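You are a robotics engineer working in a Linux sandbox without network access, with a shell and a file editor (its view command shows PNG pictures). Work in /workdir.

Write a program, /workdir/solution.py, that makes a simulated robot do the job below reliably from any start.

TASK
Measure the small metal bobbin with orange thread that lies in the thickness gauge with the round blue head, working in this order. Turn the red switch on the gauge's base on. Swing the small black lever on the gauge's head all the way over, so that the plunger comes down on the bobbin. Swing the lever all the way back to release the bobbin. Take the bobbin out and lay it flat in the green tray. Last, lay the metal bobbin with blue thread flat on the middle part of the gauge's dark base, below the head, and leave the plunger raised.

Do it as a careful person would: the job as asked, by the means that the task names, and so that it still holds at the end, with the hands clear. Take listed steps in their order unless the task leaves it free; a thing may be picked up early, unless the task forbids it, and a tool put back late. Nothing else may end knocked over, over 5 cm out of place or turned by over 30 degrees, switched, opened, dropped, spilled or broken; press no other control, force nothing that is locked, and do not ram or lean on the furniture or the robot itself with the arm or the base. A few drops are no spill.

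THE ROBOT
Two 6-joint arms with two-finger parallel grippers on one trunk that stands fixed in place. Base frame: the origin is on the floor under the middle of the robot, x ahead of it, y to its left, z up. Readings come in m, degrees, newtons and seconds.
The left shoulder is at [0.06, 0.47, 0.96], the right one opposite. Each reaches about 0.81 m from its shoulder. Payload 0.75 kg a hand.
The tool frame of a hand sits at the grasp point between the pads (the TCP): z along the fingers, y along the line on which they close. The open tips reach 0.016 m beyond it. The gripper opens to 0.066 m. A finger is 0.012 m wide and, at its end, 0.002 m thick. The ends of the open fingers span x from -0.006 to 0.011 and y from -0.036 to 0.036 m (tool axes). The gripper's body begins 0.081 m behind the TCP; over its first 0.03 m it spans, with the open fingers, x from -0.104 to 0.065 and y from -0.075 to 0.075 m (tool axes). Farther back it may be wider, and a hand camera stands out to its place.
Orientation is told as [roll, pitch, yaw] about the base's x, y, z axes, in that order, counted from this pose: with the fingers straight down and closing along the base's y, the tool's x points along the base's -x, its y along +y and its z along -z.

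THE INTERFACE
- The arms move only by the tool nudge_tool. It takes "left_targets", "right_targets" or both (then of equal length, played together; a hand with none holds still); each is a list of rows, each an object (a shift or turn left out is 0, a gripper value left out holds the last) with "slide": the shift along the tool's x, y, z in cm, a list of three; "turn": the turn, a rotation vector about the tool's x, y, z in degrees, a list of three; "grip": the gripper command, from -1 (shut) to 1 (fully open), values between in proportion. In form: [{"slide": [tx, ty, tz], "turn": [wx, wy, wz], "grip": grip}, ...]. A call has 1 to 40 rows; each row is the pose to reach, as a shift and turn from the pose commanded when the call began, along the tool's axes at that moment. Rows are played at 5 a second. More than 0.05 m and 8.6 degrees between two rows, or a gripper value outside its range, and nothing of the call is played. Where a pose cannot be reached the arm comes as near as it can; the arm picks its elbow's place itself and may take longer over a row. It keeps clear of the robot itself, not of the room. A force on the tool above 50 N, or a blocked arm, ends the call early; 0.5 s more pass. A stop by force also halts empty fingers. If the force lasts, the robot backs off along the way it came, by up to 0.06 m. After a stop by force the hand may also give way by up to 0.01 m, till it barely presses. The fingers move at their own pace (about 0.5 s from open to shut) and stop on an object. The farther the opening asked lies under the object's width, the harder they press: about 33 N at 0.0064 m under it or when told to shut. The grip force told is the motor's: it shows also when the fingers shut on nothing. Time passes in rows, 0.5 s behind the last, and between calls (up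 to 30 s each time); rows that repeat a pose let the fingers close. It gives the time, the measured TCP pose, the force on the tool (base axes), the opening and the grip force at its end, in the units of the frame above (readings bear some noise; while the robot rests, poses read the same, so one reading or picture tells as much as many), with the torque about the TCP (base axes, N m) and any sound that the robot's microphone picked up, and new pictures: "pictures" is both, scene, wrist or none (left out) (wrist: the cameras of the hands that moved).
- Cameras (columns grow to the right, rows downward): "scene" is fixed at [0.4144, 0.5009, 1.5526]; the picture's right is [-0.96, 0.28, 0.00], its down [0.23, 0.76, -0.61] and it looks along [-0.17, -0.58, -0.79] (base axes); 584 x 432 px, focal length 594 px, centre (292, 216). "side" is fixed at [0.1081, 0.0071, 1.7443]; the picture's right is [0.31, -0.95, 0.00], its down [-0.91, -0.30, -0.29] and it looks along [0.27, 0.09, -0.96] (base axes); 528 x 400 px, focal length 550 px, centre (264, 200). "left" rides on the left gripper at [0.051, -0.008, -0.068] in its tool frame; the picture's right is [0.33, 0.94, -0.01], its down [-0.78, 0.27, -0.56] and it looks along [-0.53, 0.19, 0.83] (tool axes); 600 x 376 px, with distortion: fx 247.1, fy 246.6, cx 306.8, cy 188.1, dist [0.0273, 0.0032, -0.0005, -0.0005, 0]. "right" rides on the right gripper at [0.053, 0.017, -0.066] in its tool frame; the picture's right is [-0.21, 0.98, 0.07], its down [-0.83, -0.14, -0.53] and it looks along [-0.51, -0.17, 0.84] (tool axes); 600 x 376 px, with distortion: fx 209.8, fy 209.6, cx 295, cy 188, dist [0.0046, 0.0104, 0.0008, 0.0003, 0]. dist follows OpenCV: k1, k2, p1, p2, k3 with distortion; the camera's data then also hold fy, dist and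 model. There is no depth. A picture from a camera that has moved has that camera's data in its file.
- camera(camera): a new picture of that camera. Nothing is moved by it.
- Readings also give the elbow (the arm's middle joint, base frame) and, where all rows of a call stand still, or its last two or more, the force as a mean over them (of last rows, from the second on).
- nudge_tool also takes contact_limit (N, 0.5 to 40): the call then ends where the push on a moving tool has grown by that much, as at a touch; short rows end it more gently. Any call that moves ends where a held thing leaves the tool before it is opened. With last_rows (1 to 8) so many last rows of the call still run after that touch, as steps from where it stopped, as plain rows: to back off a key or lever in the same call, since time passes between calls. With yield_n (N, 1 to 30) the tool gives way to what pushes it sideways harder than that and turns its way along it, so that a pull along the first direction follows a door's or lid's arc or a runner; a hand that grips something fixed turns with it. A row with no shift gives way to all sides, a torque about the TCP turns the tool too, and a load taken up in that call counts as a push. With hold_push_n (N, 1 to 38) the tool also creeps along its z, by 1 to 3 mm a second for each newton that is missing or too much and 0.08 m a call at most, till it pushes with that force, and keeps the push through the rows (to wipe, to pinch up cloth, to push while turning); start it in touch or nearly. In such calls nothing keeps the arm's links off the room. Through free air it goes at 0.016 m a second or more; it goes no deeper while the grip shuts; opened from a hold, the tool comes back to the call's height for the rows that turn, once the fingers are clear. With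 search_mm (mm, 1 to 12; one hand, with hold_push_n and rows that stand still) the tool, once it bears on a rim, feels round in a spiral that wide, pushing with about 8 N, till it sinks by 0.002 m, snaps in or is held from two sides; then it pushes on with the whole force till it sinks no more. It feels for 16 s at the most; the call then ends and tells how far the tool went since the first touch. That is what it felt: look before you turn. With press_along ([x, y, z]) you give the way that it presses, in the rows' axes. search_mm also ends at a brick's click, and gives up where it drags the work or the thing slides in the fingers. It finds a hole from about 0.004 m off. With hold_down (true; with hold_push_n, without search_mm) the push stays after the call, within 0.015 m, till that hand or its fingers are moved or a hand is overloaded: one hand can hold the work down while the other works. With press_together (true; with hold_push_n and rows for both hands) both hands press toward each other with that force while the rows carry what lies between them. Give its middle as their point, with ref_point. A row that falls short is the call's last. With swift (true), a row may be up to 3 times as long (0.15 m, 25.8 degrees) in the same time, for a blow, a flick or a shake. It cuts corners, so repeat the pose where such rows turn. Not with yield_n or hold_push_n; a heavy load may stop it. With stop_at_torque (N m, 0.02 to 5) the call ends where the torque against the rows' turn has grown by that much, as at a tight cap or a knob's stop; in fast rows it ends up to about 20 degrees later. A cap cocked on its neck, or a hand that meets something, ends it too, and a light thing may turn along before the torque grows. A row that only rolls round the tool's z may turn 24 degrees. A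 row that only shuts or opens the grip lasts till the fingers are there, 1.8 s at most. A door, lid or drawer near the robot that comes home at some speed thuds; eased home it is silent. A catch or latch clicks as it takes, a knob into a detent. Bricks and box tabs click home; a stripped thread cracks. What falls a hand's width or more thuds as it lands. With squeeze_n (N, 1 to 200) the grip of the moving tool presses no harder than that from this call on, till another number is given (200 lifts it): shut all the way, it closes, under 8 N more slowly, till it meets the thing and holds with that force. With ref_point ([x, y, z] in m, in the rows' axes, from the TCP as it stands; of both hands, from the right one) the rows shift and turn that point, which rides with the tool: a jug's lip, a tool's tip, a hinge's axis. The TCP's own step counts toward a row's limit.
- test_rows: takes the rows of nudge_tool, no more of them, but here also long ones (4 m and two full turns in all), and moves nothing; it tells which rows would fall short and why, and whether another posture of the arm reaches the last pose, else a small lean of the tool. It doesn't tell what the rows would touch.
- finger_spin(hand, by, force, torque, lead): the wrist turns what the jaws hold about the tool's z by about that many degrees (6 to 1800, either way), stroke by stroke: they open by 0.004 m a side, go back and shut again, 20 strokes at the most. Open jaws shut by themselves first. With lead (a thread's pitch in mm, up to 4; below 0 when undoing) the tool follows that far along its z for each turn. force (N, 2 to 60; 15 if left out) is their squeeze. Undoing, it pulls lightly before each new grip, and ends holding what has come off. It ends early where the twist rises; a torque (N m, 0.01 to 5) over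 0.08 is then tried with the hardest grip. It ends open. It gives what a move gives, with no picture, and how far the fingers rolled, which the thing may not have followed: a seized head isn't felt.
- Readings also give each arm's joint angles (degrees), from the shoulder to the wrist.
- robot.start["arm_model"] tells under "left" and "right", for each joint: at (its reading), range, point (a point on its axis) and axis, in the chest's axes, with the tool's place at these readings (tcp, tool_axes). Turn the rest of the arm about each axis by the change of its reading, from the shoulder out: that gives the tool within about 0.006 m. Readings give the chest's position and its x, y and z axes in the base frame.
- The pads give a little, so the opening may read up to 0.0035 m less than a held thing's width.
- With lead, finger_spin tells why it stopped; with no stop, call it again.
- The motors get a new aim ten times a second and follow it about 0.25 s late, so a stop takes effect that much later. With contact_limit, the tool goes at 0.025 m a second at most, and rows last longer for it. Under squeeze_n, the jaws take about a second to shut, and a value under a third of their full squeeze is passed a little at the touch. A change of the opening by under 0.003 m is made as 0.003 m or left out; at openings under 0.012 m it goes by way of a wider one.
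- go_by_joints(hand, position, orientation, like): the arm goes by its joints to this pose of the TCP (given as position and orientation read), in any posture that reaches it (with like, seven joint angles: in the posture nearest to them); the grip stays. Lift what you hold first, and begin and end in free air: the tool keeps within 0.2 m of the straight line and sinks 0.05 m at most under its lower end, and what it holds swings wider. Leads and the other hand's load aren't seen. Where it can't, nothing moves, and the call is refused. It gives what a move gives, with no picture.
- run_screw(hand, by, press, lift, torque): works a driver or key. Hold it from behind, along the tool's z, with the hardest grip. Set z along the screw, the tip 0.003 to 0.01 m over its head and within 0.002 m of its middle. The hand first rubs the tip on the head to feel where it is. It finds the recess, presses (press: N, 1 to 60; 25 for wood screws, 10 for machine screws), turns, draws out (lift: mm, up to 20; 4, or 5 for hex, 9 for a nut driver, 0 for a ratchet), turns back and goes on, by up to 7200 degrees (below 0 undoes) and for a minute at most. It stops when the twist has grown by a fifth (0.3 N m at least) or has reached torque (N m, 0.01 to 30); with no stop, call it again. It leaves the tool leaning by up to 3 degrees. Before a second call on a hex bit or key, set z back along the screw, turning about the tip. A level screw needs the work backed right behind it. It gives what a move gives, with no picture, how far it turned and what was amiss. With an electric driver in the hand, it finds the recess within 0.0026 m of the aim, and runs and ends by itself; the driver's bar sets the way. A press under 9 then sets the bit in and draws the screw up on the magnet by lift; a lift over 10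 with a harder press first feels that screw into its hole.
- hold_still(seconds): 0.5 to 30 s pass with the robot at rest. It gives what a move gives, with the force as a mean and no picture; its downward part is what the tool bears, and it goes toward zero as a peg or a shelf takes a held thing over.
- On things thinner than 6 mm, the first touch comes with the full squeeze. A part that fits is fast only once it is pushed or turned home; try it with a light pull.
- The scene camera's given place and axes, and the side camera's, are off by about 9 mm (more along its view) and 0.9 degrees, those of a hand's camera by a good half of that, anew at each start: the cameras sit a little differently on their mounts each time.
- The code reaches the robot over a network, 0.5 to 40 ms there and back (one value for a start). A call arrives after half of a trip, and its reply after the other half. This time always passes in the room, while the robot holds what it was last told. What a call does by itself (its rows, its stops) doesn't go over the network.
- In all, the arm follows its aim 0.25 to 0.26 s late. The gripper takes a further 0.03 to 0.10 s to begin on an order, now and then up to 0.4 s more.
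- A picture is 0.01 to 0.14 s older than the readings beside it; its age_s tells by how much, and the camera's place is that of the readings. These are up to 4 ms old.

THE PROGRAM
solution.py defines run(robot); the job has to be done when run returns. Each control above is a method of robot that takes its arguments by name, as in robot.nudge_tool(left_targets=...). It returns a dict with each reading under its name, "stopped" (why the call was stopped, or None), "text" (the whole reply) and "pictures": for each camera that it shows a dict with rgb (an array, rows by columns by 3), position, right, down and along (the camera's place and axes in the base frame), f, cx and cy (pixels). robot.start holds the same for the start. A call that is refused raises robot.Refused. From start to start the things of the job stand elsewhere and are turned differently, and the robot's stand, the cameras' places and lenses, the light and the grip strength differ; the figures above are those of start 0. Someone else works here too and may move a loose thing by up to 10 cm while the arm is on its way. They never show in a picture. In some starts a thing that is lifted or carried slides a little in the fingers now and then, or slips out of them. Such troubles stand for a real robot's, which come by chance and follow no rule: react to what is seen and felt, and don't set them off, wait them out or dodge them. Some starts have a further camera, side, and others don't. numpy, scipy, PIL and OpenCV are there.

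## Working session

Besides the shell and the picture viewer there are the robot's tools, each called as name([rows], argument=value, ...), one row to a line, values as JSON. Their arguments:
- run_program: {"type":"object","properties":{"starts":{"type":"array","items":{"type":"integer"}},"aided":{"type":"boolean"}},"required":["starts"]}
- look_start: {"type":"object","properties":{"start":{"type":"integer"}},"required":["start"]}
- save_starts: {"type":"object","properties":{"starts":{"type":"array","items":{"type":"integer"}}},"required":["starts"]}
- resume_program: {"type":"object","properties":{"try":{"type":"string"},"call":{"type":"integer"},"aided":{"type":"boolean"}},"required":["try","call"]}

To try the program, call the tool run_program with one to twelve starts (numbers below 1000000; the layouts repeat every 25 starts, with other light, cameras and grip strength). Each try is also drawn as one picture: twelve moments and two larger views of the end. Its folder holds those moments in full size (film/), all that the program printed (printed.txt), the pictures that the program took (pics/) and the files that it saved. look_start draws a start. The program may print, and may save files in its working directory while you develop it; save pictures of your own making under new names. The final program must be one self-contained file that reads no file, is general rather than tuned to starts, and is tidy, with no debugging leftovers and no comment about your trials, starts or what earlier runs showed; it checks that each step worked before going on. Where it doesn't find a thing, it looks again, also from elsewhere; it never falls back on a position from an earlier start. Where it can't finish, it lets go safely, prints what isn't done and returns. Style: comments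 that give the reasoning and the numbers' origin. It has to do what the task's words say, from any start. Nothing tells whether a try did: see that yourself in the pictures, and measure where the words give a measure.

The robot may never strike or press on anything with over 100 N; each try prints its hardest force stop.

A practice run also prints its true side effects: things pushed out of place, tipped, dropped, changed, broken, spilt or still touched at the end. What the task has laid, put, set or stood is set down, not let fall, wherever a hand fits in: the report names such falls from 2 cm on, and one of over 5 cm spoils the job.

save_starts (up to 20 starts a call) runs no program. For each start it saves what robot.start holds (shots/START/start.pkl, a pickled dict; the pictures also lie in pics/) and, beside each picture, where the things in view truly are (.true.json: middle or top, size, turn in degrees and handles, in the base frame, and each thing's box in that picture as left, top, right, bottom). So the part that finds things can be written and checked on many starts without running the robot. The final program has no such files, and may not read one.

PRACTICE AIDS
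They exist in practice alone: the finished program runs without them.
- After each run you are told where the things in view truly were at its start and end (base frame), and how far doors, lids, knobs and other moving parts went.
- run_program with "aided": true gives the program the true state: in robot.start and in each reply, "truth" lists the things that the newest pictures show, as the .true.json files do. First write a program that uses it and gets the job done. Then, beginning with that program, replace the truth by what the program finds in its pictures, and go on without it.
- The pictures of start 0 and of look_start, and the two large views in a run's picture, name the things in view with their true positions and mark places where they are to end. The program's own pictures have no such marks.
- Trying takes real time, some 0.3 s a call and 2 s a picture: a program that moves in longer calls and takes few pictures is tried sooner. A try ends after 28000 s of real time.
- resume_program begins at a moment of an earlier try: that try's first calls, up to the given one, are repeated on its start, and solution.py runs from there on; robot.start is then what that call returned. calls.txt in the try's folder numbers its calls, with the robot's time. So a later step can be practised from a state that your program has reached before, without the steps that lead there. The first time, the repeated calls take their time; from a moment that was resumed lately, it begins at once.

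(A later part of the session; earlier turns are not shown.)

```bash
                keep = keep[~blockers.hide(eye, placed[keep], two_pixels, but=own)]
            if len(keep) >= 4:
                pieces.append((points[keep], pixels[keep], normals[keep],
                               np.tile(part.cue, (len(keep), 1)), np.full(len(keep), part.name)))
        return Outline(pieces) if sum(len(piece[0]) for piece in pieces) >= 10 else None

    def likeness(self, view, thing, width):
        """A quick score for the thing lying just where it is believed to."""
        outline = self.outline(view, thing)
        if outline is None:
            return 0.0
        return view.contrast(outline.pixels[None], outline, width)[0] * np.sqrt(len(outline))

    def sensitivity(self, view, thing, outline, at):
        """How the outline's pixels move with each unknown: points by 2 by unknowns."""
        columns = []
        for i in at:
            value = self.belief.mean[i]
            self.belief.mean[i] += 1e-5
            columns.append((self.pixels(view, thing, outline.points) - outline.pixels) / 1e-5)
            self.belief.mean[i] = value
        return np.stack(columns, axis=-1)

    def rough_step(self, view, outline, slopes, cov):
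        """The change of the unknowns, within their spread, that lays the outline on the picture.

        Random trials are narrowed down round by round, on an ever sharper picture.
        """
        values, vectors = np.linalg.eigh(cov)
        root = vectors * np.sqrt(np.maximum(values, 0))
        _, shifts, ways = np.linalg.svd(slopes.reshape(-1, len(cov)) @ root, full_matrices=False)
        shifts = shifts / np.sqrt(len(outline))
        if shifts[0] < 1.5:
            return np.zeros(len(cov))
        modes = root @ ways[shifts > 0.5].T
        moves = slopes @ modes
        best, spread = np.zeros(modes.shape[1]), np.full(modes.shape[1], 1.3)
        extent = np.ptp(outline.pixels, axis=0).min()
        for width in (6, 4, 3, 2):
            trials = best + spread * self.random.standard_normal((250 * len(best), len(best)))
            trials[0] = best
            pixels = outline.pixels + np.moveaxis(moves @ trials.T, -1, 0)
            score = view.contrast(pixels, outline, int(np.clip(extent / 10, 2, width)))
            leaders = trials[np.argsort(0.002 * (trials ** 2).sum(axis=1) - score)[:20]]
            best, spread = leaders[0], leaders.std(axis=0) + 0.1 * spread
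        return modes @ best

    def fit(self, view, thing, needed=0.6):
        """Update the belief from the thing's outline in a picture.

        Gives the share of the outline that was found, or None if the thing is out of view.
        Under the `needed` share the belief stays as it was.
        """
        belief = self.belief
        outline = self.outline(view, thing)
        if outline is None:
            return None
        names = [f"{view.name} camera"] if thing == "fingers" else view.unknowns + ["gauge", thing]
        at = np.unique(np.concatenate([belief.index[name] for name in names]))
        prior, cov = belief.mean.copy(), belief.cov[np.ix_(at, at)]
        slopes = self.sensitivity(view, thing, outline, at)
        belief.mean[at] += self.rough_step(view, outline, slopes, cov)
        for reach in (5, 3, 2):
            outline = self.outline(view, thing)
            if outline is None:
                belief.mean = prior
                return None
            slopes = np.einsum("nk,nkj->nj", outline.normals,
                               self.sensitivity(view, thing, outline, at))
            miss, found = view.edges(outline, reach)
            surprise = miss + slopes @ (belief.mean - prior)[at]
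            # An edge is good to half a pixel, but neighbours err alike: a part counts as 12 points.
            _, part, counts = np.unique(outline.parts, return_inverse=True, return_counts=True)
            trust = found * np.minimum(1, 12 / counts[part]) / 0.5 ** 2
            for _ in range(4):
                weighted = slopes.T * trust / (1 + (miss / (0.45 * reach)) ** 2) ** 2
                information = weighted @ slopes
                gain = belief.cov[:, at] @ np.linalg.inv(np.eye(len(at)) + information @ cov)
                change = gain @ weighted @ surprise
                miss = surprise - slopes @ change[at]
            belief.mean = prior + change
        hits = found & (np.abs(miss) < 1.2)
        share = float(np.average(hits, weights=np.minimum(1, 40 / counts[part])))
        if share < needed:
            belief.mean = prior
        else:
            shrunk = belief.cov - gain @ information @ belief.cov[at]
            belief.cov = (shrunk + shrunk.T) / 2
        return share

    def fit_best(self, views, thing, guesses, needed):
        """Fit the thing from each guess (view, mean, spread); keep what the pictures bear out."""
        start, best, best_support = self.belief.save(), None, 0.0
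        for first, mean, spread in guesses:
            self.belief.reset(thing, mean, spread)
            support = self.fit(first, thing, needed) or 0.0
            if support >= needed:
                shares = [self.fit(view, thing, needed) for view in views if view is not first]
                support += sum(share for share in shares if share and share >= needed)
                if support > best_support:
                    best, best_support = self.belief.save(), support
            self.belief.restore(start)
        if best:
            self.belief.restore(best)
        return best is not None

    def most_alike(self, thing, guesses, width, count):
        """The guesses (view, mean, spread) that look best at a glance."""
        start, scores = self.belief.save(), []
        for view, mean, spread in guesses:
            self.belief.reset(thing, mean, spread)
            scores.append(self.likeness(view, thing, width))
        self.belief.restore(start)
        return [guesses[i] for i in np.argsort(scores)[::-1][:count]]

    def find_gauge(self, views):
        """Look for the gauge anywhere: try each blue patch as its head."""
        # One picture does not tell size from distance. As a first guess, a workbench is about
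        # 0.8 m high times the size of the workplace; further pictures measure both.
        base_top = 0.8 - BENCH_LEVEL
        with_size = 0.04 * np.array([0, 0, base_top, 0, 1])
        guesses = []
        for view in views:
            red, green, blue = np.moveaxis(view.blurred(2), -1, 0)
            patches = ((blue - red > 0.25) & (green - red > 0.1) & (blue - green > -0.05))
            for pixel in peaks(cv2.GaussianBlur(patches.astype(np.float32), (0, 0), 7), 8, 0.2, 8):
                for size in (0.93, 1.0, 1.07):
                    head = view.on_level(pixel, size * (base_top + HEAD_CENTRE[2]))
                    if head is None or head[0] < 0.1 or length(head[:2]) > 1.4:
                        continue
                    sight = head - view.pose()[0]
                    sight *= 0.04 * (base_top + HEAD_CENTRE[2]) / min(sight[2], -0.1)
                    linked = with_size + (sight[0], sight[1], 0, 0, 0)
                    spread = np.outer(linked, linked) + np.diag(
                        np.square([0.01, 0.01, 0.012, 12 * DEG, 0.005]))
                    guesses += [(view, (*head[:2], size * base_top, heading * DEG, size), spread)
                                for heading in range(-80, 81, 20)]
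        self.located |= {"gauge", "switch", "lever"}
        if not self.fit_best(views, "gauge", self.most_alike("gauge", guesses, 6, 6), 0.6):
            self.located -= {"gauge", "switch", "lever"}
        return "gauge" in self.located

    def find_tray(self, views):
        """Look for the tray anywhere on the bench: try each large green patch."""
        guesses = []
        for view in views:
            red, green, blue = np.moveaxis(view.blurred(2), -1, 0)
            patches = ((green - red > 0.3) & (green - blue > 0.15)).astype(np.uint8)
            _, _, stats, centres = cv2.connectedComponentsWithStats(patches)
            for area, pixel in zip(stats[1:, cv2.CC_STAT_AREA], centres[1:]):
                middle = view.on_level(pixel, self.height(BENCH_LEVEL + TRAY_HEIGHT / 2))
                if middle is None or length(middle - self.frame("gauge")[0]) > 0.8:
                    continue
                if area * (length(middle - view.pose()[0]) / view.focal[0]) ** 2 > 0.07 ** 2:
                    guesses += [(view, (*middle[:2], turn * DEG), (0.02, 0.02, 10 * DEG))
                                for turn in range(0, 180, 15)]
        self.located.add("tray")
        if not self.fit_best(views, "tray", self.most_alike("tray", guesses, 8, 4), 0.45):
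            self.located.discard("tray")
        return "tray" in self.located

    def read_angle(self, view, thing, ends):
        """The angle of the switch or lever, tried over its whole travel; None if not seen."""
        guesses = [(view, angle, [6 * DEG]) for angle in np.linspace(*ends, 19)]
        if not self.fit_best([view], thing, self.most_alike(thing, guesses, 2, 2), 0.5):
            return None
        return float(self.belief[thing][0])
E
cat > src/c_arm.py <<'E'


# ------------------------------------------------------------------------------------ the arms

TOOL_ON_WRIST = np.array([[0.0, 0, 1], [0, 1, 0], [-1, 0, 0]])  # fingers along the forearm
FULL_OPENING = 0.066
PARKED = np.array([0, -40, 105, 0, 110, 0]) * DEG  # folded up over the robot's own deck
STRAIGHT_WRIST = 9 * DEG  # within this the two roll joints line up and a pose does not fix them
# What the model of an arm's errors leaves over; it changes gradually with the posture.
WOBBLE = np.array([0.6 * MM] * 3 + [0.15 * DEG] * 3)


class Arm:
    """One arm: its kinematics, the errors of its readings, and moves that allow for friction.

    Joints: waist, shoulder, elbow, forearm roll, wrist pitch, wrist roll, as the motors read them.
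    """

    def __init__(self, robot, name, belief):
        self.robot, self.name, self.belief = robot, name, belief
        start = robot.start
        model = start["arm_model"][name]
        points = np.array(model["point"])
        self.sense = np.sign(model["axis"][0][2])  # the left arm's waist and rolls are mirrored
        self.shoulder = points[1] + start["chest position"]
        self.upper, self.fore = length(points[3] - points[1]), length(points[5] - points[3])
        self.hand = length(model["tcp"] - points[5])
        elbow = rot_z(-self.sense * model["at"][0] * DEG) @ (points[3] - points[1])
        self.crook = np.arctan2(elbow[0], elbow[2]) - model["at"][1] * DEG
        self.limits = np.delete(model["range"], 2, axis=0).T * DEG  # the third entry is no joint

        # Spreads as found by comparing read poses with poses seen against the gauge.
        spreads = {"camera": [4 * MM] * 3 + [0.35 * DEG] * 3,
                   "zeros": np.array([0.6, 0.5, 0.6, 2, 2, 2.5]) * DEG,
                   "flex": [0.5 * DEG] * 2,
                   "shift": [5 * MM] * 3,
                   "tip": [0.8 * MM] * 3,
                   "wobble": WOBBLE}
        self.unknowns = [f"{name} {kind}" for kind in spreads]
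        for unknown, spread in zip(self.unknowns, spreads.values()):
            belief.reset(unknown, 0, spread)

        self.joints = self.opening = None
        self.note(start)
        place, axes = self.read_pose(self.joints)
        eye, eye_axes = camera_pose(start["pictures"][name])
        self.given_mount = axes.T @ (eye - place), axes.T @ eye_axes
        self.last_look = self.joints
        self.command = None  # the joints last asked for; None while that is not known
        self.lag_trim = np.zeros((2, 6))

    # Kinematics

    def read_pose(self, joints):
        """The TCP's pose as the robot would read it at these joints."""
        waist = rot_z(self.sense * joints[0])
        forearm = waist @ rot_y(joints[1] + joints[2] - np.pi / 2)
        axes = (forearm @ rot_x(self.sense * joints[3]) @ rot_y(joints[4])
                @ rot_x(self.sense * joints[5]) @ TOOL_ON_WRIST)
        return self.elbow(joints) + self.fore * forearm[:, 0] + self.hand * axes[:, 2], axes

    def elbow(self, joints):
        upper_arm = rot_z(self.sense * joints[0]) @ rot_y(joints[1] + self.crook)
        return self.shoulder + self.upper * upper_arm[:, 2]

    def read_joints(self, pose, near, wrist_side=None):
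        """Joints that read as this TCP pose, elbow up; out of reach, the arm is stretched."""
        place, axes = pose
        wrist = place - self.hand * axes[:, 2] - self.shoulder
        bearing, out, span = np.arctan2(wrist[1], wrist[0]), length(wrist[:2]), length(wrist)
        cosine = (self.upper ** 2 + span ** 2 - self.fore ** 2) / (2 * self.upper * span)
        lean = np.arctan2(out, wrist[2]) - np.arccos(min(cosine, 1))
        dip = np.arctan2(self.upper * np.cos(lean) - wrist[2], out - self.upper * np.sin(lean))
        rest = (rot_z(bearing) @ rot_y(dip)).T @ axes @ TOOL_ON_WRIST.T
        choices = [np.array([self.sense * bearing, lean - self.crook,
                             dip - lean + self.crook + np.pi / 2,
                             self.sense * np.arctan2(side * rest[1, 0], -side * rest[2, 0]),
                             side * np.arccos(np.clip(rest[0, 0], -1, 1)),
                             self.sense * np.arctan2(side * rest[0, 1], side * rest[0, 2])])
                   for side in ([wrist_side] if wrist_side else [1, -1])]
        return min(choices, key=lambda joints: np.abs(joints - near).sum())

    def joint_errors(self, joints):
        """True less read joint angles: wrong zeros, and the wrist bending under the hand."""
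        dip = joints[1] + joints[2] - np.pi / 2
        roll, pitch = joints[3], joints[4]
        loads = (np.cos(dip) * np.sin(roll) * np.sin(pitch),
                 np.cos(dip) * np.cos(roll) * np.cos(pitch) - np.sin(dip) * np.sin(pitch))
        errors = self.belief[f"{self.name} zeros"]
        errors[3:5] += self.belief[f"{self.name} flex"] * loads
        return errors

    def true_pose(self, joints):
        """Where the fingertips really are when the motors read these joints."""
        place, axes = self.read_pose(joints + self.joint_errors(joints))
        wobble = self.belief[f"{self.name} wobble"]
        place = place + axes @ (TIP + self.belief[f"{self.name} tip"])
        return place + self.belief[f"{self.name} shift"] + wobble[:3], rotation(wobble[3:]) @ axes

    def joints_for(self, pose, near, wrist_side=None):
        """The inverse of true_pose."""
        wobble = self.belief[f"{self.name} wobble"]
        axes = rotation(-wobble[3:]) @ pose[1]
        place = pose[0] - self.belief[f"{self.name} shift"] - wobble[:3]
        place = place - axes @ (TIP + self.belief[f"{self.name} tip"])
        joints = self.read_joints((place, axes), near, wrist_side)
        return joints - self.joint_errors(joints - self.joint_errors(joints))

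    def leeway(self, joints):
        """The least angle left to a joint's end or to a nearly straight elbow."""
        return min((joints - self.limits[0]).min(), (self.limits[1] - joints).min(),
                   joints[2] - self.crook - 12 * DEG)

    def pose(self):
        return self.true_pose(self.joints)

    def camera_mount(self):
        """The hand camera's place (from the fingertips) and axes, in the tool's axes."""
        error = self.belief[f"{self.name} camera"]
        return self.given_mount[0] + error[:3] - TIP, self.given_mount[1] @ rotation(error[3:])

    def joints_of_camera(self, pose):
        """Joints from a picture's camera data, which carry more digits than the readings."""
        axes = pose[1] @ self.given_mount[1].T
        return self.near_told((pose[0] - axes @ self.given_mount[0], axes), self.joints)

    def near_told(self, pose, told):
        """Joints for a read pose; at a straight wrist or elbow the told ones are the better."""
        joints = self.read_joints(pose, told)
        return joints if np.abs(joints - told).max() < 2 * DEG else told

    # Readings

    def note(self, reply):
        turn = Rotation.from_euler("xyz", reply[f"{self.name}_orientation"], degrees=True)
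        pose = np.array(reply[f"{self.name}_position"]), turn.as_matrix() @ FINGERS_DOWN
        self.joints = self.near_told(pose, np.delete(reply[f"{self.name}_joint angles"], 2) * DEG)
        self.opening = reply[f"{self.name}_grip_width"]

    def picture(self):
        keep = np.exp(-length(self.joints - self.last_look) - 0.03)
        self.belief.loosen(f"{self.name} wobble", WOBBLE * np.sqrt(1 - keep ** 2), keep)
        self.last_look = self.joints
        return HandView(self, self.robot.camera(camera=self.name)["pictures"][self.name])

    # Moves

    def lags(self, joints):
        """Reading less command of each joint at rest, after rising (row 0) or falling (row 1).

        Weight and friction both grow with the level reach of upper arm, forearm and hand; the
        factors (degrees, and degrees per metre) are a least-squares fit to moves in free air.
        """
        outward = rot_z(self.sense * joints[0])[:, 0]
        upper = self.upper * np.sin(joints[1] + self.crook)
        fore = self.fore * np.sin(joints[1] + joints[2])
        hand = outward @ self.read_pose(joints)[1] @ (-0.02, 0, 0.1)
        rising = [-0.15, 0.04 + 1.9 * upper - 0.7 * fore + 1.3 * hand,
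                  -0.36 + 1.1 * fore + 0.4 * hand, -0.15, -0.24, -0.2]
        falling = [0.15, 0.21 + 5.1 * upper + 4.5 * fore + 3.7 * hand,
                   0.39 + 1.3 * fore + 3.1 * hand, 0.15, 0.24, 0.2]
        return np.array([rising, falling]) * DEG + self.lag_trim

    def command_joints(self, command):
        """Give a command outright; rows only tell changes from the last one."""
        place, axes = self.read_pose(command)
        angles = Rotation.from_matrix(axes @ FINGERS_DOWN).as_euler("xyz", degrees=True)
        reply = self.robot.go_by_joints(hand=self.name, position=place.tolist(),
                                        orientation=angles.tolist(),
                                        like=np.insert(command / DEG, 2, 0).tolist())
        self.finish(reply, command)

    def ensure_command(self):
        """At the start and after a stop the commanded pose is not known: hold the present one."""
        if self.command is None:
            self.command_joints(self.joints - self.lags(self.joints).mean(axis=0))

    def finish(self, reply, command):
        self.note(reply)
        self.command = command
        # No sag or friction leaves the tool 5 cm from its command.
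        astray = length(self.read_pose(self.joints)[0] - self.read_pose(command)[0]) > 0.05
        if reply["stopped"] or astray or "short" in reply["text"]:
            self.command = None
            raise Setback(f"the {self.name} arm was held up ({reply['stopped'] or 'fell short'})")

    def send(self, commands, opening=None, **options):
        """Play joint commands as rows; `opening` is one width or one for each row."""
        widths = None if opening is None else np.broadcast_to(opening, len(commands))
        for first in range(0, len(commands), 40):
            batch = commands[first:first + 40]
            origin, frame = self.read_pose(self.command)
            rows = [{"slide": (100 * frame.T @ (place - origin)).tolist(),
                     "turn": (rotation_vector(frame.T @ axes) / DEG).tolist()}
                    for place, axes in map(self.read_pose, batch)]
            if widths is not None:
                for row, width in zip(rows, widths[first:]):
                    row["grip"] = float(np.clip(2 * width / FULL_OPENING - 1, -1, 1))
            reply = self.robot.nudge_tool(**{f"{self.name}_targets": rows}, **options)
            self.finish(reply, batch[-1])

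    def play(self, path):
        """Make the readings follow a path of joints, one a row, by leading each with its lag."""
        self.ensure_command()
        previous = turned_at = self.joints
        lag = self.joints - self.command
        rising = np.zeros(6, bool)
        moving = np.zeros(6, bool)
        commands = []
        for joints in path:
            step = joints - previous
            turning = (np.abs(step) > 0.02 * DEG) & (~moving | (rising != (step > 0)))
            rising, moving = np.where(turning, step > 0, rising), moving | turning
            turned_at = np.where(turning, previous, turned_at)
            lag = np.where(moving, np.where(rising, *self.lags(joints)), lag)
            if turning[1:3].any():
                # Shoulder and elbow stick over 1 to 2 degrees: take that up before going on.
                commands.append(previous - lag)
            commands.append(joints - lag)
            previous = joints
        self.send(commands + commands[-1:])
        self.learn_lags(rising, moving, np.abs(self.joints - turned_at) > 0.15 * DEG)

    def learn_lags(self, rising, asked, moved):
        """Trim the lags by what the last move showed; a joint that stuck needs more lead."""
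        surplus = self.joints - self.command - np.where(rising, *self.lags(self.joints))
        telling = asked & (moved | (rising == (surplus < 0)))
        # The light joints scatter from move to move, so one move says less about them.
        change = surplus * (0.4, 0.9, 0.8, 0.25, 0.4, 0.25)
        self.lag_trim += np.array([rising, ~rising]) * telling * change
        self.lag_trim = np.clip(self.lag_trim, -0.6 * DEG, 0.6 * DEG)

    def line(self, poses, step, turn):
        """Joints along straight lines of the fingertips through the poses."""
        path, joints, (place, axes) = [], self.joints, self.pose()
        for goal, goal_axes in poses:
            twist = rotation_vector(goal_axes @ axes.T)
            count = int(max(length(goal - place) / step, length(twist) / turn)) + 1
            for share in np.arange(1, count + 1) / count:
                pose = place + share * (goal - place), rotation(share * twist) @ axes
                before, joints = joints, self.joints_for(pose, joints)
                if self.leeway(joints) < 0 or np.abs(joints - before).max() > 40 * DEG:
                    raise Setback(f"the {self.name} arm cannot follow the line")
                path.append(joints)
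            place, axes = goal, goal_axes
        return path

    def follow(self, *poses, step=6 * MM, turn=2 * DEG):
        """Go slowly through the poses: at 3 cm/s the joints' unequal delays cost under 2 mm."""
        self.play(self.line(poses, step, turn))

    def push(self, *poses, step=3 * MM, turn=2 * DEG):
        """Follow poses in touch with something, whose resistance is not the joints' friction."""
        trim = self.lag_trim.copy()
        self.follow(*poses, step=step, turn=turn)
        self.lag_trim = trim

    def settle(self, pose, tolerance=0.9 * MM):
        """Correct the fingertips' place a few times; each move scatters by about a millimetre."""
        for _ in range(5):
            if length(self.pose()[0] - pose[0]) < tolerance:
                break
            self.follow(pose)

    def swing(self, corners):
        """Go through free air along straight lines in joint space, easing in at the end."""
        path, joints = [], self.joints
        for corner in corners:
            change = np.abs(corner - joints)
            # Bounds on the tool's turn and shift that keep a row within 8.6 degrees and 5 cm.
            count = int(max(change.sum() / (6 * DEG), change[:3].sum() / (2.5 * DEG))) + 1
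            path += list(np.linspace(joints, corner, count + 1)[1:])
            joints = corner
        last_but_one = path[-2] if len(path) > 1 else self.joints
        path[-1:] = [last_but_one + share * (joints - last_but_one) for share in (0.6, 0.9, 1)]
        runs = [list(run) for straight, run in
                itertools.groupby(path, lambda joints: abs(joints[4]) < STRAIGHT_WRIST)
                if not straight]
        for run in runs:
            if run[0] is not path[0] or abs(self.joints[4]) < STRAIGHT_WRIST:
                self.command_joints(run[0] - self.lags(run[0]).mean(axis=0))
            self.play(run)

    def grip(self, opening, force=200):
        """Move the fingers alone and wait for them; they press with `force` (N) at most."""
        self.ensure_command()
        self.send([self.command] * (3 if force == 200 else 6), opening, squeeze_n=force)
E
cat > build.sh <<'E'
#!/bin/bash
# usage: build.sh [dev-file]
cd /workdir; cat src/[a-e]_*.py > lib.py; cp lib.py solution.py
for f in "$@"; do cat $f >> solution.py; done
python3 -c "import ast;ast.parse(open('solution.py').read())"
E
chmod +x build.sh; ./build.sh
cat > t_find.py <<'E'
import sys,time,pickle
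from lib import *
from tab import truth,gauge_truth
np.set_printoptions(precision=1,suppress=True,linewidth=200)
class R: pass
cams=sys.argv[1].split(',')
for s in eval(sys.argv[2]):
    r=R(); r.start=st=pickle.load(open(f'shots/{s}/start.pkl','rb')); sc=Scene(); t0=time.time()
    views=[]
    for c in cams:
        if c not in st['pictures']: continue
        sc.belief.reset(f'{c} camera',0,[6*MM,6*MM,10*MM]+[.6*DEG]*3); views.append(View(sc.belief,c,st['pictures'][c]))
    ok=sc.find_gauge(views); o,yaw,k=gauge_truth(s)
    if not ok: print(s,'FAIL'); continue
    g=sc.belief['gauge']; sv=sc.belief.save(); sh=[sc.fit(v,'gauge',2) for v in views]; t1=time.time()
    ok=sc.find_tray(views); T=truth(s)['green work tray']
    print(s,(g[:3]-o)*1000,round((g[3]-yaw)/DEG,1),round(100*(g[4]/k-1),1),[x and round(x,2) for x in sh],'tray',ok and ((sc.belief['tray'][:2]-T['top'][:2])*1000,round((sc.belief['tray'][2]/DEG-T['yaw']+90)%180-90)),ok and [round(sc.fit(v,'tray',2) or 0,2) for v in views],round(t1-t0,1),round(time.time()-t1,1))
E
export OMP_NUM_THREADS=1; (python3 t_find.py scene,side 'range(25)' > /tmp/a.txt 2>&1 &  python3 t_find.py scene 'range(25)' > /tmp/b.txt 2>&1; wait); cat /tmp/a.txt /tmp/b.txt
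```

```text
0 [-2.2  2.2  2.4] -0.1 -0.3 [0.56, 0.77] tray (array([ 31.9, -16.1]), 0) [0.83, 0.28] 0.8 0.2
1 [ 6.   0.7 -6.8] 0.2 -0.1 [0.62, 0.71] tray (array([ 9.9, -4.7]), -2) [0.8, 0.69] 0.8 0.1
2 [ 5.4  6.2 -3.3] 0.4 -1.1 [0.49, 0.67] tray (array([-1.,  5.]), 0) [0.94, 0.87] 0.9 0.2
3 [ 1.9 -3.8 -3.4] -0.1 -0.1 [0.83, 0.78] tray (array([ 2.4, -9.4]), 0) [0.5, 0.48] 0.7 0.1
4 [0.  2.7 3.2] 0.4 -1.1 [0.81, 0.85] tray (array([ 2. , -0.2]), 0) [0.52, 0.61] 0.8 0.1
5 [ 1.6 -6.7  8.5] -0.8 -0.2 [0.61, 0.54] tray (array([ 0.8, -5. ]), 0) [0.54, 1.0] 0.7 0.2
6 [ -5.3 -10.7   3.5] -0.5 -0.1 [0.63, 0.7] tray (array([ -5.8, -12.8]), -1) [0.89, 0.61] 0.8 0.1
7 [ 0.5 -1.9  2.8] -0.1 -0.3 [0.62, 0.72] tray (array([-0. , -1.5]), 0) [0.61, 0.47] 0.8 0.1
8 [1.3 5.  6.6] 0.0 -1.0 [0.82, 0.73] tray (array([ 6. , -1.8]), 1) [0.49, 0.93] 0.7 0.2
9 [ 9.1 -6.6 -3. ] -0.1 -0.1 [0.78, 0.76] tray (array([  9.6, -11.2]), 1) [0.7, 0.89] 0.7 0.2
10 [ 0.5  7.7 -0.3] 0.7 -0.7 [0.73, 0.81] tray (array([2.1, 5. ]), 0) [0.53, 0.67] 0.8 0.1
11 [ 6.6  0.1 -0.2] -0.2 -0.6 [0.69, 0.86] tray (array([12.6, -1.9]), -1) [0.54, 0.7] 0.7 0.1
12 [ -5.7 -13.   -9.4] 0.1 -0.8 [0.76, 0.52] tray (array([ -0.3, -13.9]), 0) [0.78, 1.0] 0.7 0.2
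13 [-0.  -2.4  3.4] -0.1 0.4 [0.58, 0.61] tray (array([ 3.1, -8.4]), 1) [0.94, 0.45] 0.7 0.2
14 [-7.7  9.7 -1.4] -0.4 -0.0 [0.54, 0.63] tray (array([-2.8, -7.1]), 0) [1.0, 0.53] 0.8 0.2
15 [-14.   0.  -5.] -0.3 -0.7 [0.51, 0.63] tray (array([-11.7,  -2. ]), -1) [0.89, 0.55] 0.7 0.2
16 [-0.4  7.1 -2.2] 0.2 -1.6 [0.71, 0.5] tray (array([ 7.2, -2. ]), -1) [0.8, 1.0] 0.6 0.2
17 [ 8.7 -0.4 -2.4] -0.1 0.3 [0.82, 0.61] tray (array([10.6, -6.9]), 1) [0.66, 0.52] 0.6 0.1
18 [ 1.9 -1.4  1.5] -0.4 -0.5 [0.87, 0.73] tray (array([ 6.2, -5.1]), 2) [0.52, 0.68] 0.8 0.1
19 [ 0.2 -2.7  5.7] 0.2 -0.5 [0.8, 0.66] tray (array([ 8.3, -7.2]), 0) [0.49, 0.72] 0.8 0.1
20 [ 5.4 -1.1 -1.1] -0.3 0.5 [0.66, 0.67] tray (array([ 1.1, -6.2]), 0) [0.9, 0.85] 0.8 0.1
21 [  3.2 -10.3  -1. ] -0.7 -0.3 [0.66, 0.8] tray (array([  5.9, -13.5]), 2) [0.62, 0.63] 0.8 0.1
22 [-2.3 -2.8  1.2] -0.4 -0.5 [0.75, 0.59] tray (array([ 2.8, -4.3]), 0) [0.49, 0.8] 0.7 0.1
23 [ 8.7  7.7 -5.2] -0.4 1.0 [0.7, 0.57] tray (array([ 4.5, -4.2]), 1) [0.53, 0.71] 0.8 0.2
24 [ -8.6 -10.7  -5.3] -0.3 -0.1 [0.86, 0.54] tray (array([ -0.7, -15.6]), 0) [0.68, 0.99] 0.8 0.2
0 FAIL
1 [ 1.1 -0.4 -2.8] -0.4 0.4 [0.63] tray (array([ -0.1, -17.1]), -2) [0.94] 0.5 0.1
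2 FAIL
3 [11.5  2.4 -3.8] 0.3 -0.2 [0.83] tray (array([10.9, -6.3]), 2) [0.64] 0.4 0.1
4 [14.   5.7 -2.2] 1.0 -0.5 [0.8] tray (array([23.2,  2. ]), 1) [0.55] 0.6 0.1
5 [ 1.6 -6.7  8.5] -0.8 -0.2 [0.61] tray (array([-3.8, -4. ]), -1) [0.59] 0.4 0.1
6 [ -7.7 -17.8   0.1] -0.7 0.1 [0.64] tray (array([-14.5, -31. ]), -2) [0.96] 0.4 0.1
7 [-0.9 -9.4  3. ] -0.2 0.4 [0.63] tray (array([ -2.2, -21.2]), -1) [0.78] 0.5 0.1
8 [14.6  8.3 -0.5] -0.0 0.6 [0.82] tray False False 0.4 0.1
9 [14.9 -8.  -7. ] -0.1 0.5 [0.79] tray (array([ 15.7, -13. ]), 1) [0.72] 0.4 0.1
10 [23.9  9.7 -3.8] 1.3 1.0 [0.73] tray (array([32.7,  2.1]), 4) [0.66] 0.5 0.1
11 [-6.1  4.7  0.9] 0.1 0.0 [0.69] tray (array([-0.9,  0.1]), 0) [0.51] 0.4 0.1
12 [ -6.2 -12.7  -9.3] 0.2 -0.6 [0.77] tray (array([ -2.1, -12.9]), 0) [0.68] 0.4 0.1
13 FAIL
14 FAIL
15 FAIL
16 [-1.1  6.8 -2. ] 0.0 -1.5 [0.71] tray (array([4.6, 1.5]), -1) [0.84] 0.5 0.1
17 [11.1 -1.8 -5.1] -0.3 0.3 [0.82] tray (array([12.3, -6.9]), 1) [0.72] 0.3 0.1
18 [ 5. -3. -2.] -0.5 -1.1 [0.86] tray (array([10.3, -3.2]), -1) [0.54] 0.3 0.1
19 [0.6 1.5 7.2] 0.8 -0.4 [0.8] tray (array([11.4, -1.2]), 1) [0.51] 0.4 0.1
20 [ 5.9 -4.7  3.8] -0.2 -0.1 [0.66] tray (array([3.5, 0.5]), 0) [0.9] 0.4 0.1
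21 [  6.3 -24.   -3.6] -1.1 0.6 [0.66] tray (array([  7.9, -39.9]), 0) [0.77] 0.5 0.1
22 [  2.  -11.6   2.1] -0.8 0.0 [0.75] tray (array([  5.1, -13.1]), -1) [0.49] 0.5 0.1
23 [ 8.7  8.3 -5.3] -0.2 0.9 [0.7] tray (array([7.5, 4.4]), 0) [0.53] 0.6 0.1
24 [ -8.6 -10.7  -5.3] -0.3 -0.1 [0.86] tray (array([ -3. , -12.3]), 0) [0.48] 0.4 0.1
```

```bash
cd /workdir && ls -la . src old runs | head -100 && cat build.sh && cat src/a_shapes.py
```

```text
.:
total 144
drwxr-xr-x  8 agent agent  4096 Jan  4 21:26 .
drwxr-xr-x 22 root  root   4096 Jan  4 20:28 ..
-rwxr-xr-x  1 agent agent   213 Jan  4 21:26 build.sh
-rw-r--r--  1 agent agent 47924 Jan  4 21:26 lib.py
-rw-r--r--  1 agent agent   552 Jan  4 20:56 mont.py
drwxr-xr-x  2 agent agent  4096 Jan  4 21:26 old
drwxr-xr-x  2 agent agent  4096 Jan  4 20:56 pics
drwxr-xr-x  7 agent agent  4096 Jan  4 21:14 runs
drwxr-xr-x 27 agent agent  4096 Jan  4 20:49 shots
-rw-r--r--  1 agent agent 47924 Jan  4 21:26 solution.py
drwxr-xr-x  2 agent agent  4096 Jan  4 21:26 src
drwxr-xr-x  3 agent agent  4096 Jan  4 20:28 start0
-rw-r--r--  1 agent agent  1069 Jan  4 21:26 t_find.py
-rw-r--r--  1 agent agent  1538 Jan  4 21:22 tab.py

old:
total 176
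drwxr-xr-x 2 agent agent   4096 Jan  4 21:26 .
drwxr-xr-x 8 agent agent   4096 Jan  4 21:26 ..
-rw-r--r-- 1 agent agent    671 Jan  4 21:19 an1.py
-rw-r--r-- 1 agent agent   1120 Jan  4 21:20 an2.py
-rw-r--r-- 1 agent agent   1432 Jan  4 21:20 an3.py
-rw-r--r-- 1 agent agent   1695 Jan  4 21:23 an4.py
-rw-r--r-- 1 agent agent   1834 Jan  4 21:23 an5.py
-rw-r--r-- 1 agent agent   4241 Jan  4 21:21 cal_f.py
-rw-r--r-- 1 agent agent   7561 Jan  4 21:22 cal_g.py
-rw-r--r-- 1 agent agent   1694 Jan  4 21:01 geo.py
-rw-r--r-- 1 agent agent    441 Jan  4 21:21 he.pkl
-rw-r--r-- 1 agent agent   2387 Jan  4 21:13 kin0.py
-rw-r--r-- 1 agent agent 115567 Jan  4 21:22 poseerr.pkl
-rw-r--r-- 1 agent agent   1642 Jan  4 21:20 vis0.py

runs:
total 28
drwxr-xr-x 7 agent agent 4096 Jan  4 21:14 .
drwxr-xr-x 8 agent agent 4096 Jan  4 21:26 ..
drwxr-xr-x 4 agent agent 4096 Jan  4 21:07 003_start6
drwxr-xr-x 4 agent agent 4096 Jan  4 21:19 004_start0
drwxr-xr-x 4 agent agent 4096 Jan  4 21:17 004_start10
drwxr-xr-x 4 agent agent 4096 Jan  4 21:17 004_start22
drwxr-xr-x 4 agent agent 4096 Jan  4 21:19 004_start6

src:
total 60
drwxr-xr-x 2 agent agent  4096 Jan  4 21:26 .
drwxr-xr-x 8 agent agent  4096 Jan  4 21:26 ..
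-rw-r--r-- 1 agent agent  9465 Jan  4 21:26 a_shapes.py
-rw-r--r-- 1 agent agent 23237 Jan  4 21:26 b_vision.py
-rw-r--r-- 1 agent agent 15222 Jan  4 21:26 c_arm.py
#!/bin/bash
# usage: build.sh [dev-file]
cd /workdir; cat src/[a-e]_*.py > lib.py; cp lib.py solution.py
for f in "$@"; do cat $f >> solution.py; done
python3 -c "import ast;ast.parse(open('solution.py').read())"
"""Measure a bobbin in the thickness gauge, put it in the tray and load the next one.

The arms lie millimetres and degrees from where they are read, while the parts are only a
centimetre across. So the program keeps one Kalman filter over the places of the things and the
errors of the arms and cameras, and feeds it with the outlines of the things in each picture.
Every step picks the arm and hand attitude with the most room, looks from close by, acts, and
looks again to see that it worked.

Lengths are in metres and angles in radians; shapes are written in millimetres.
"""
import itertools

import cv2
import numpy as np
from scipy.spatial import ConvexHull
from scipy.spatial.transform import Rotation

MM = 1e-3
DEG = np.pi / 180
UP = np.array([0.0, 0.0, 1.0])
FINGERS_DOWN = np.diag([-1.0, 1.0, -1.0])  # the tool's axes at roll = pitch = yaw = 0


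class Setback(Exception):
    """An attempt did not go as planned; the step may look again and start over."""


# ---------------------------------------------------------------------------------- geometry

def rot_x(angle):
    c, s = np.cos(angle), np.sin(angle)
    return np.array([[1, 0, 0], [0, c, -s], [0, s, c]])


def rot_y(angle):
    c, s = np.cos(angle), np.sin(angle)
    return np.array([[c, 0, s], [0, 1, 0], [-s, 0, c]])


def rot_z(angle):
    c, s = np.cos(angle), np.sin(angle)
    return np.array([[c, -s, 0], [s, c, 0], [0, 0, 1]])


def rotation(vector):
    return cv2.Rodrigues(np.array(vector, float))[0]


def rotation_vector(matrix):
    return Rotation.from_matrix(matrix).as_rotvec()


def length(vector):
    return float(np.linalg.norm(vector))


def attitude(heading, tilt, roll=np.pi):
    """Tool axes for fingers that lean from straight down by `tilt` and point toward `heading`.

    Rolled by half a turn, the hand has its camera on top, looking down on the work.
    """
    return rot_z(heading) @ rot_y(-tilt) @ FINGERS_DOWN @ rot_z(roll)


def backed_off(pose, back, up=0.0):
    """The pose (place, axes) drawn back along the fingers and raised."""
    place, axes = pose
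    return place - back * axes[:, 2] + up * UP, axes


def box(low, high, radius=0.0):
    """Corner points of a box, its edges rounded by `radius`."""
    signs = np.array(list(itertools.product((-1, 1), repeat=3)))
    corners = np.where(signs < 0, np.add(low, radius), np.subtract(high, radius))
    if not radius:
        return corners
    fan = np.array(list(itertools.product((0.0, 1.0), repeat=3))[1:])
    fan /= np.linalg.norm(fan, axis=1, keepdims=True)
    return (corners[:, None] + radius * signs[:, None] * fan).reshape(-1, 3)


def rings(x, y, radius, *heights, sides=24):
    """Level circles round (x, y): one height makes a disc, two make a cylinder."""
    turn = np.linspace(0, 2 * np.pi, sides, endpoint=False)
    circle = np.c_[x + radius * np.cos(turn), y + radius * np.sin(turn)]
    return np.vstack([np.c_[circle, np.full(sides, height)] for height in heights])


def box_skin(low, high, spacing):
    """A grid of points over the faces of a box."""
    ticks = [np.linspace(a, b, int(np.ceil((b - a) / spacing)) + 1) for a, b in zip(low, high)]
    grid = np.array(list(itertools.product(*ticks)))
    return grid[np.any((grid == low) | (grid == high), axis=1)]


# ------------------------------------------------------------------------------------ shapes

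class Part:
    """A convex piece of a thing.

    cue: weights on log(red, green, blue) whose sum is higher inside its outline than outside;
         ratios of colours hold up under any brightness. A part with no cue is not looked for.
    painted_on: for a flat mark, the name of the part that carries it.
    true_above: the outline is the real one only above this z (mm).
    """

    def __init__(self, name, points, cue=None, painted_on=None, true_above=-np.inf):
        self.name = name
        self.points = np.asarray(points, float) * MM
        self.cue = cue
        self.painted_on = painted_on
        self.true_above = true_above * MM
        self.planes = None
        if painted_on is None:
            self.planes = np.unique(ConvexHull(self.points).equations.round(6), axis=0)


GREY, BLUE, RED, GREEN = (-1.3, 0, 1), (-1, 0, 1), (1, -1, 0), (-1, 1.2, -0.2)
LIGHT, DARK, ANY_CHANGE = (0.3, 0.4, 0.2), (-0.4, -0.4, -0.2), (0, 0, 0)

# The shapes were measured by fitting outlines to hand-camera pictures. All things scale with the
# workplace, by a size factor near 1 that the filter estimates. The gauge's frame has its origin
# on top of the base under the plunger, x toward the column, y toward the lever and z up.
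BENCH_LEVEL = -30 * MM
HEAD_CENTRE = np.array([0, 0, 145.3]) * MM
GAUGE = [
    Part("base", box((-50, -60, -30), (100, 60, 0), 3.5), GREY),
    Part("head", rings(0, 145.3, 35.9, -11.7, 11.6, sides=40)[:, [2, 0, 1]], BLUE),
    Part("bezel", box((-15, -23, 146), (-11, 23, 168.5))),
    Part("display", box((-15, -20.2, 149.1), (-15, 20.2, 165.4)), LIGHT, painted_on="bezel"),
    Part("column", rings(75.3, 0, 8.9, 0, 200, sides=16), (-0.7, 0, 0.5)),
    Part("bracket", box((8, -11, 94), (90, 11, 122))),
    Part("stem", rings(0, 0, 4.5, 70, 112, sides=8)),
    Part("plunger", rings(0, 0, 2.7, 20, 70, sides=8)),
    Part("shoe", rings(0, 0, 5.5, 19.8, 23, sides=12)),
    Part("collar", rings(-25, -40, 7.7, 0, 7.8, sides=16), RED),
]

# The switch is a blade on the collar; its white mark points at OFF or, a quarter turn clockwise,
# at ON. Angles count from the gauge's x.
SWITCH_PIVOT = np.array([-25, -40, 0]) * MM
SWITCH_OFF, SWITCH_ON = 60 * DEG, -30 * DEG
SWITCH = [
    Part("blade", box((-8.4, -4.6, 7), (8.4, 4.6, 24), 3), RED, true_above=10),
    Part("mark", box((1, -1, 24.3), (8, 1, 24.3)), (-0.5, 1, 0), painted_on="blade"),
]

# The lever turns about the gauge's y: level and pointing to the front it lets the plunger down.
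LEVER_PIVOT = np.array([0, 46.2, 145]) * MM
LEVER_LENGTH, LEVER_THICKNESS = 49.5 * MM, 6.4 * MM
LEVER_OVER, LEVER_BACK = 0.0, 70 * DEG
LEVER = [Part("lever", box((-49.5, -3.6, -3.2), (0, 3.6, 3.2), 1.5), DARK)]

# The tray's frame is on the bench under its middle. Its outline is that of a solid block, but a
# hand or a line of sight meets only its walls and floor.
TRAY_FLOOR, TRAY_HEIGHT = 4 * MM, 40 * MM
TRAY_INSIDE = np.array([64.5, 94.5]) * MM
TRAY_OUTLINE = [Part("tray", np.vstack([rings(x, y, 10, 0, 40) for x in (-60, 60)
                                        for y in (-90, 90)]), GREEN, painted_on="tray")]
TRAY = [Part("tray", box(low, high)) for low, high in [
    ((-70, -100, 0), (70, 100, 4)),
    ((-70, -100, 0), (-64, 100, 40)), ((64, -100, 0), (70, 100, 40)),
    ((-70, -100, 0), (70, -94, 40)), ((-70, 94, 0), (70, 100, 40))]]

# A bobbin's frame is at its middle, z along its bore. The flange mirrors the lamps and may look
# anything from white to dark grey; the bore is always darker.
BOBBIN_RADIUS, BOBBIN_HEIGHT = 10.3 * MM, 9.2 * MM


def bobbin_parts(name):
    return [Part(name, rings(0, 0, 10.3, -4.6, 4.6, sides=16)),
            Part("flange", rings(0, 0, 10.3, 4.6), ANY_CHANGE, painted_on=name),
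            Part("bore", rings(0, 0, 2.9, 4.6), DARK, painted_on=name)]


# All hand poses in this program are those of the middle between the fingers' ends, which lies
# here in the tool's frame. A finger's end is an edge 10 mm long.
TIP = np.array([3, 0, 15]) * MM
TIP_HALF_WIDTH = 5 * MM


def finger_section(opening, side, back):
    """Corners (mm from the tip) of a finger's cross-section `back` mm behind its end.

    The fingers are wedges up to 62 mm from the end, and toe in, so that they pinch with the ends.
    """
    taper = min(back, 62)
    return np.array([[x, side * (opening / MM / 2 + y), -back]
                     for x in (4.9 + 0.207 * taper, -4.9 - 0.356 * taper)
                     for y in (-0.08 + 0.098 * taper, 1.98 + 0.428 * taper)])


def finger_parts(opening):
    """The fingers as their own camera sees them: wedges, and a bulge from 36 mm back."""
    parts = []
    for side in (1, -1):
        end, neck, root = (finger_section(opening, side, back) for back in (0, 36, 62))
        parts.append(Part(f"finger {side}", np.vstack([end, root]), DARK, true_above=-33))
        parts.append(Part("bulge", np.vstack([neck + (2, 0, 0), root + (12, 0, 0)])))
    return parts


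def finger_skin(opening):
    """Points on both fingers, densest near the ends, where they pass the plunger."""
    points = []
    for side in (1, -1):
        for back in (0, 3, 6, 9, 12, 15, 19, 23, 28, 34, 41, 50, 62, 78):
            a, b, c, d = finger_section(opening, side, back)
            points += [a, b, c, d, (a + b) / 2, (c + d) / 2, (a + c) / 2, (b + d) / 2]
    return np.array(points) * MM


# The rest of the hand, after the data sheet and pictures: finger rail, wrist, and the housing
# that stands out on the side away from the hand camera.
HAND_SKIN = np.vstack([
    box_skin((-28, -75, -105), (32, 75, -81), 14),
    box_skin((-32, -32, -220), (45, 32, -105), 24),
    box_skin((-60, -12, -140), (-32, 12, -112), 15),
    box_skin((-21, -21, -20), (21, 21, 12), 14) @ rot_y(25 * DEG).T + (-80, 0, -103),
]) * MM - TIP
CAMERA_SKIN = box_skin((-11, -11, -24), (11, 11, 0), 8) * MM  # in the camera's axes

# The robot's own deck and the two shoulder mounts on it, in the base frame, with 15 mm to spare.
ROBOT = [Part("deck", box((-300, -615, 775), (185, 615, 848)))] + [
    Part("mount", rings(60, y, 90, 833, 990, sides=8)) for y in (-470, 470)]
```

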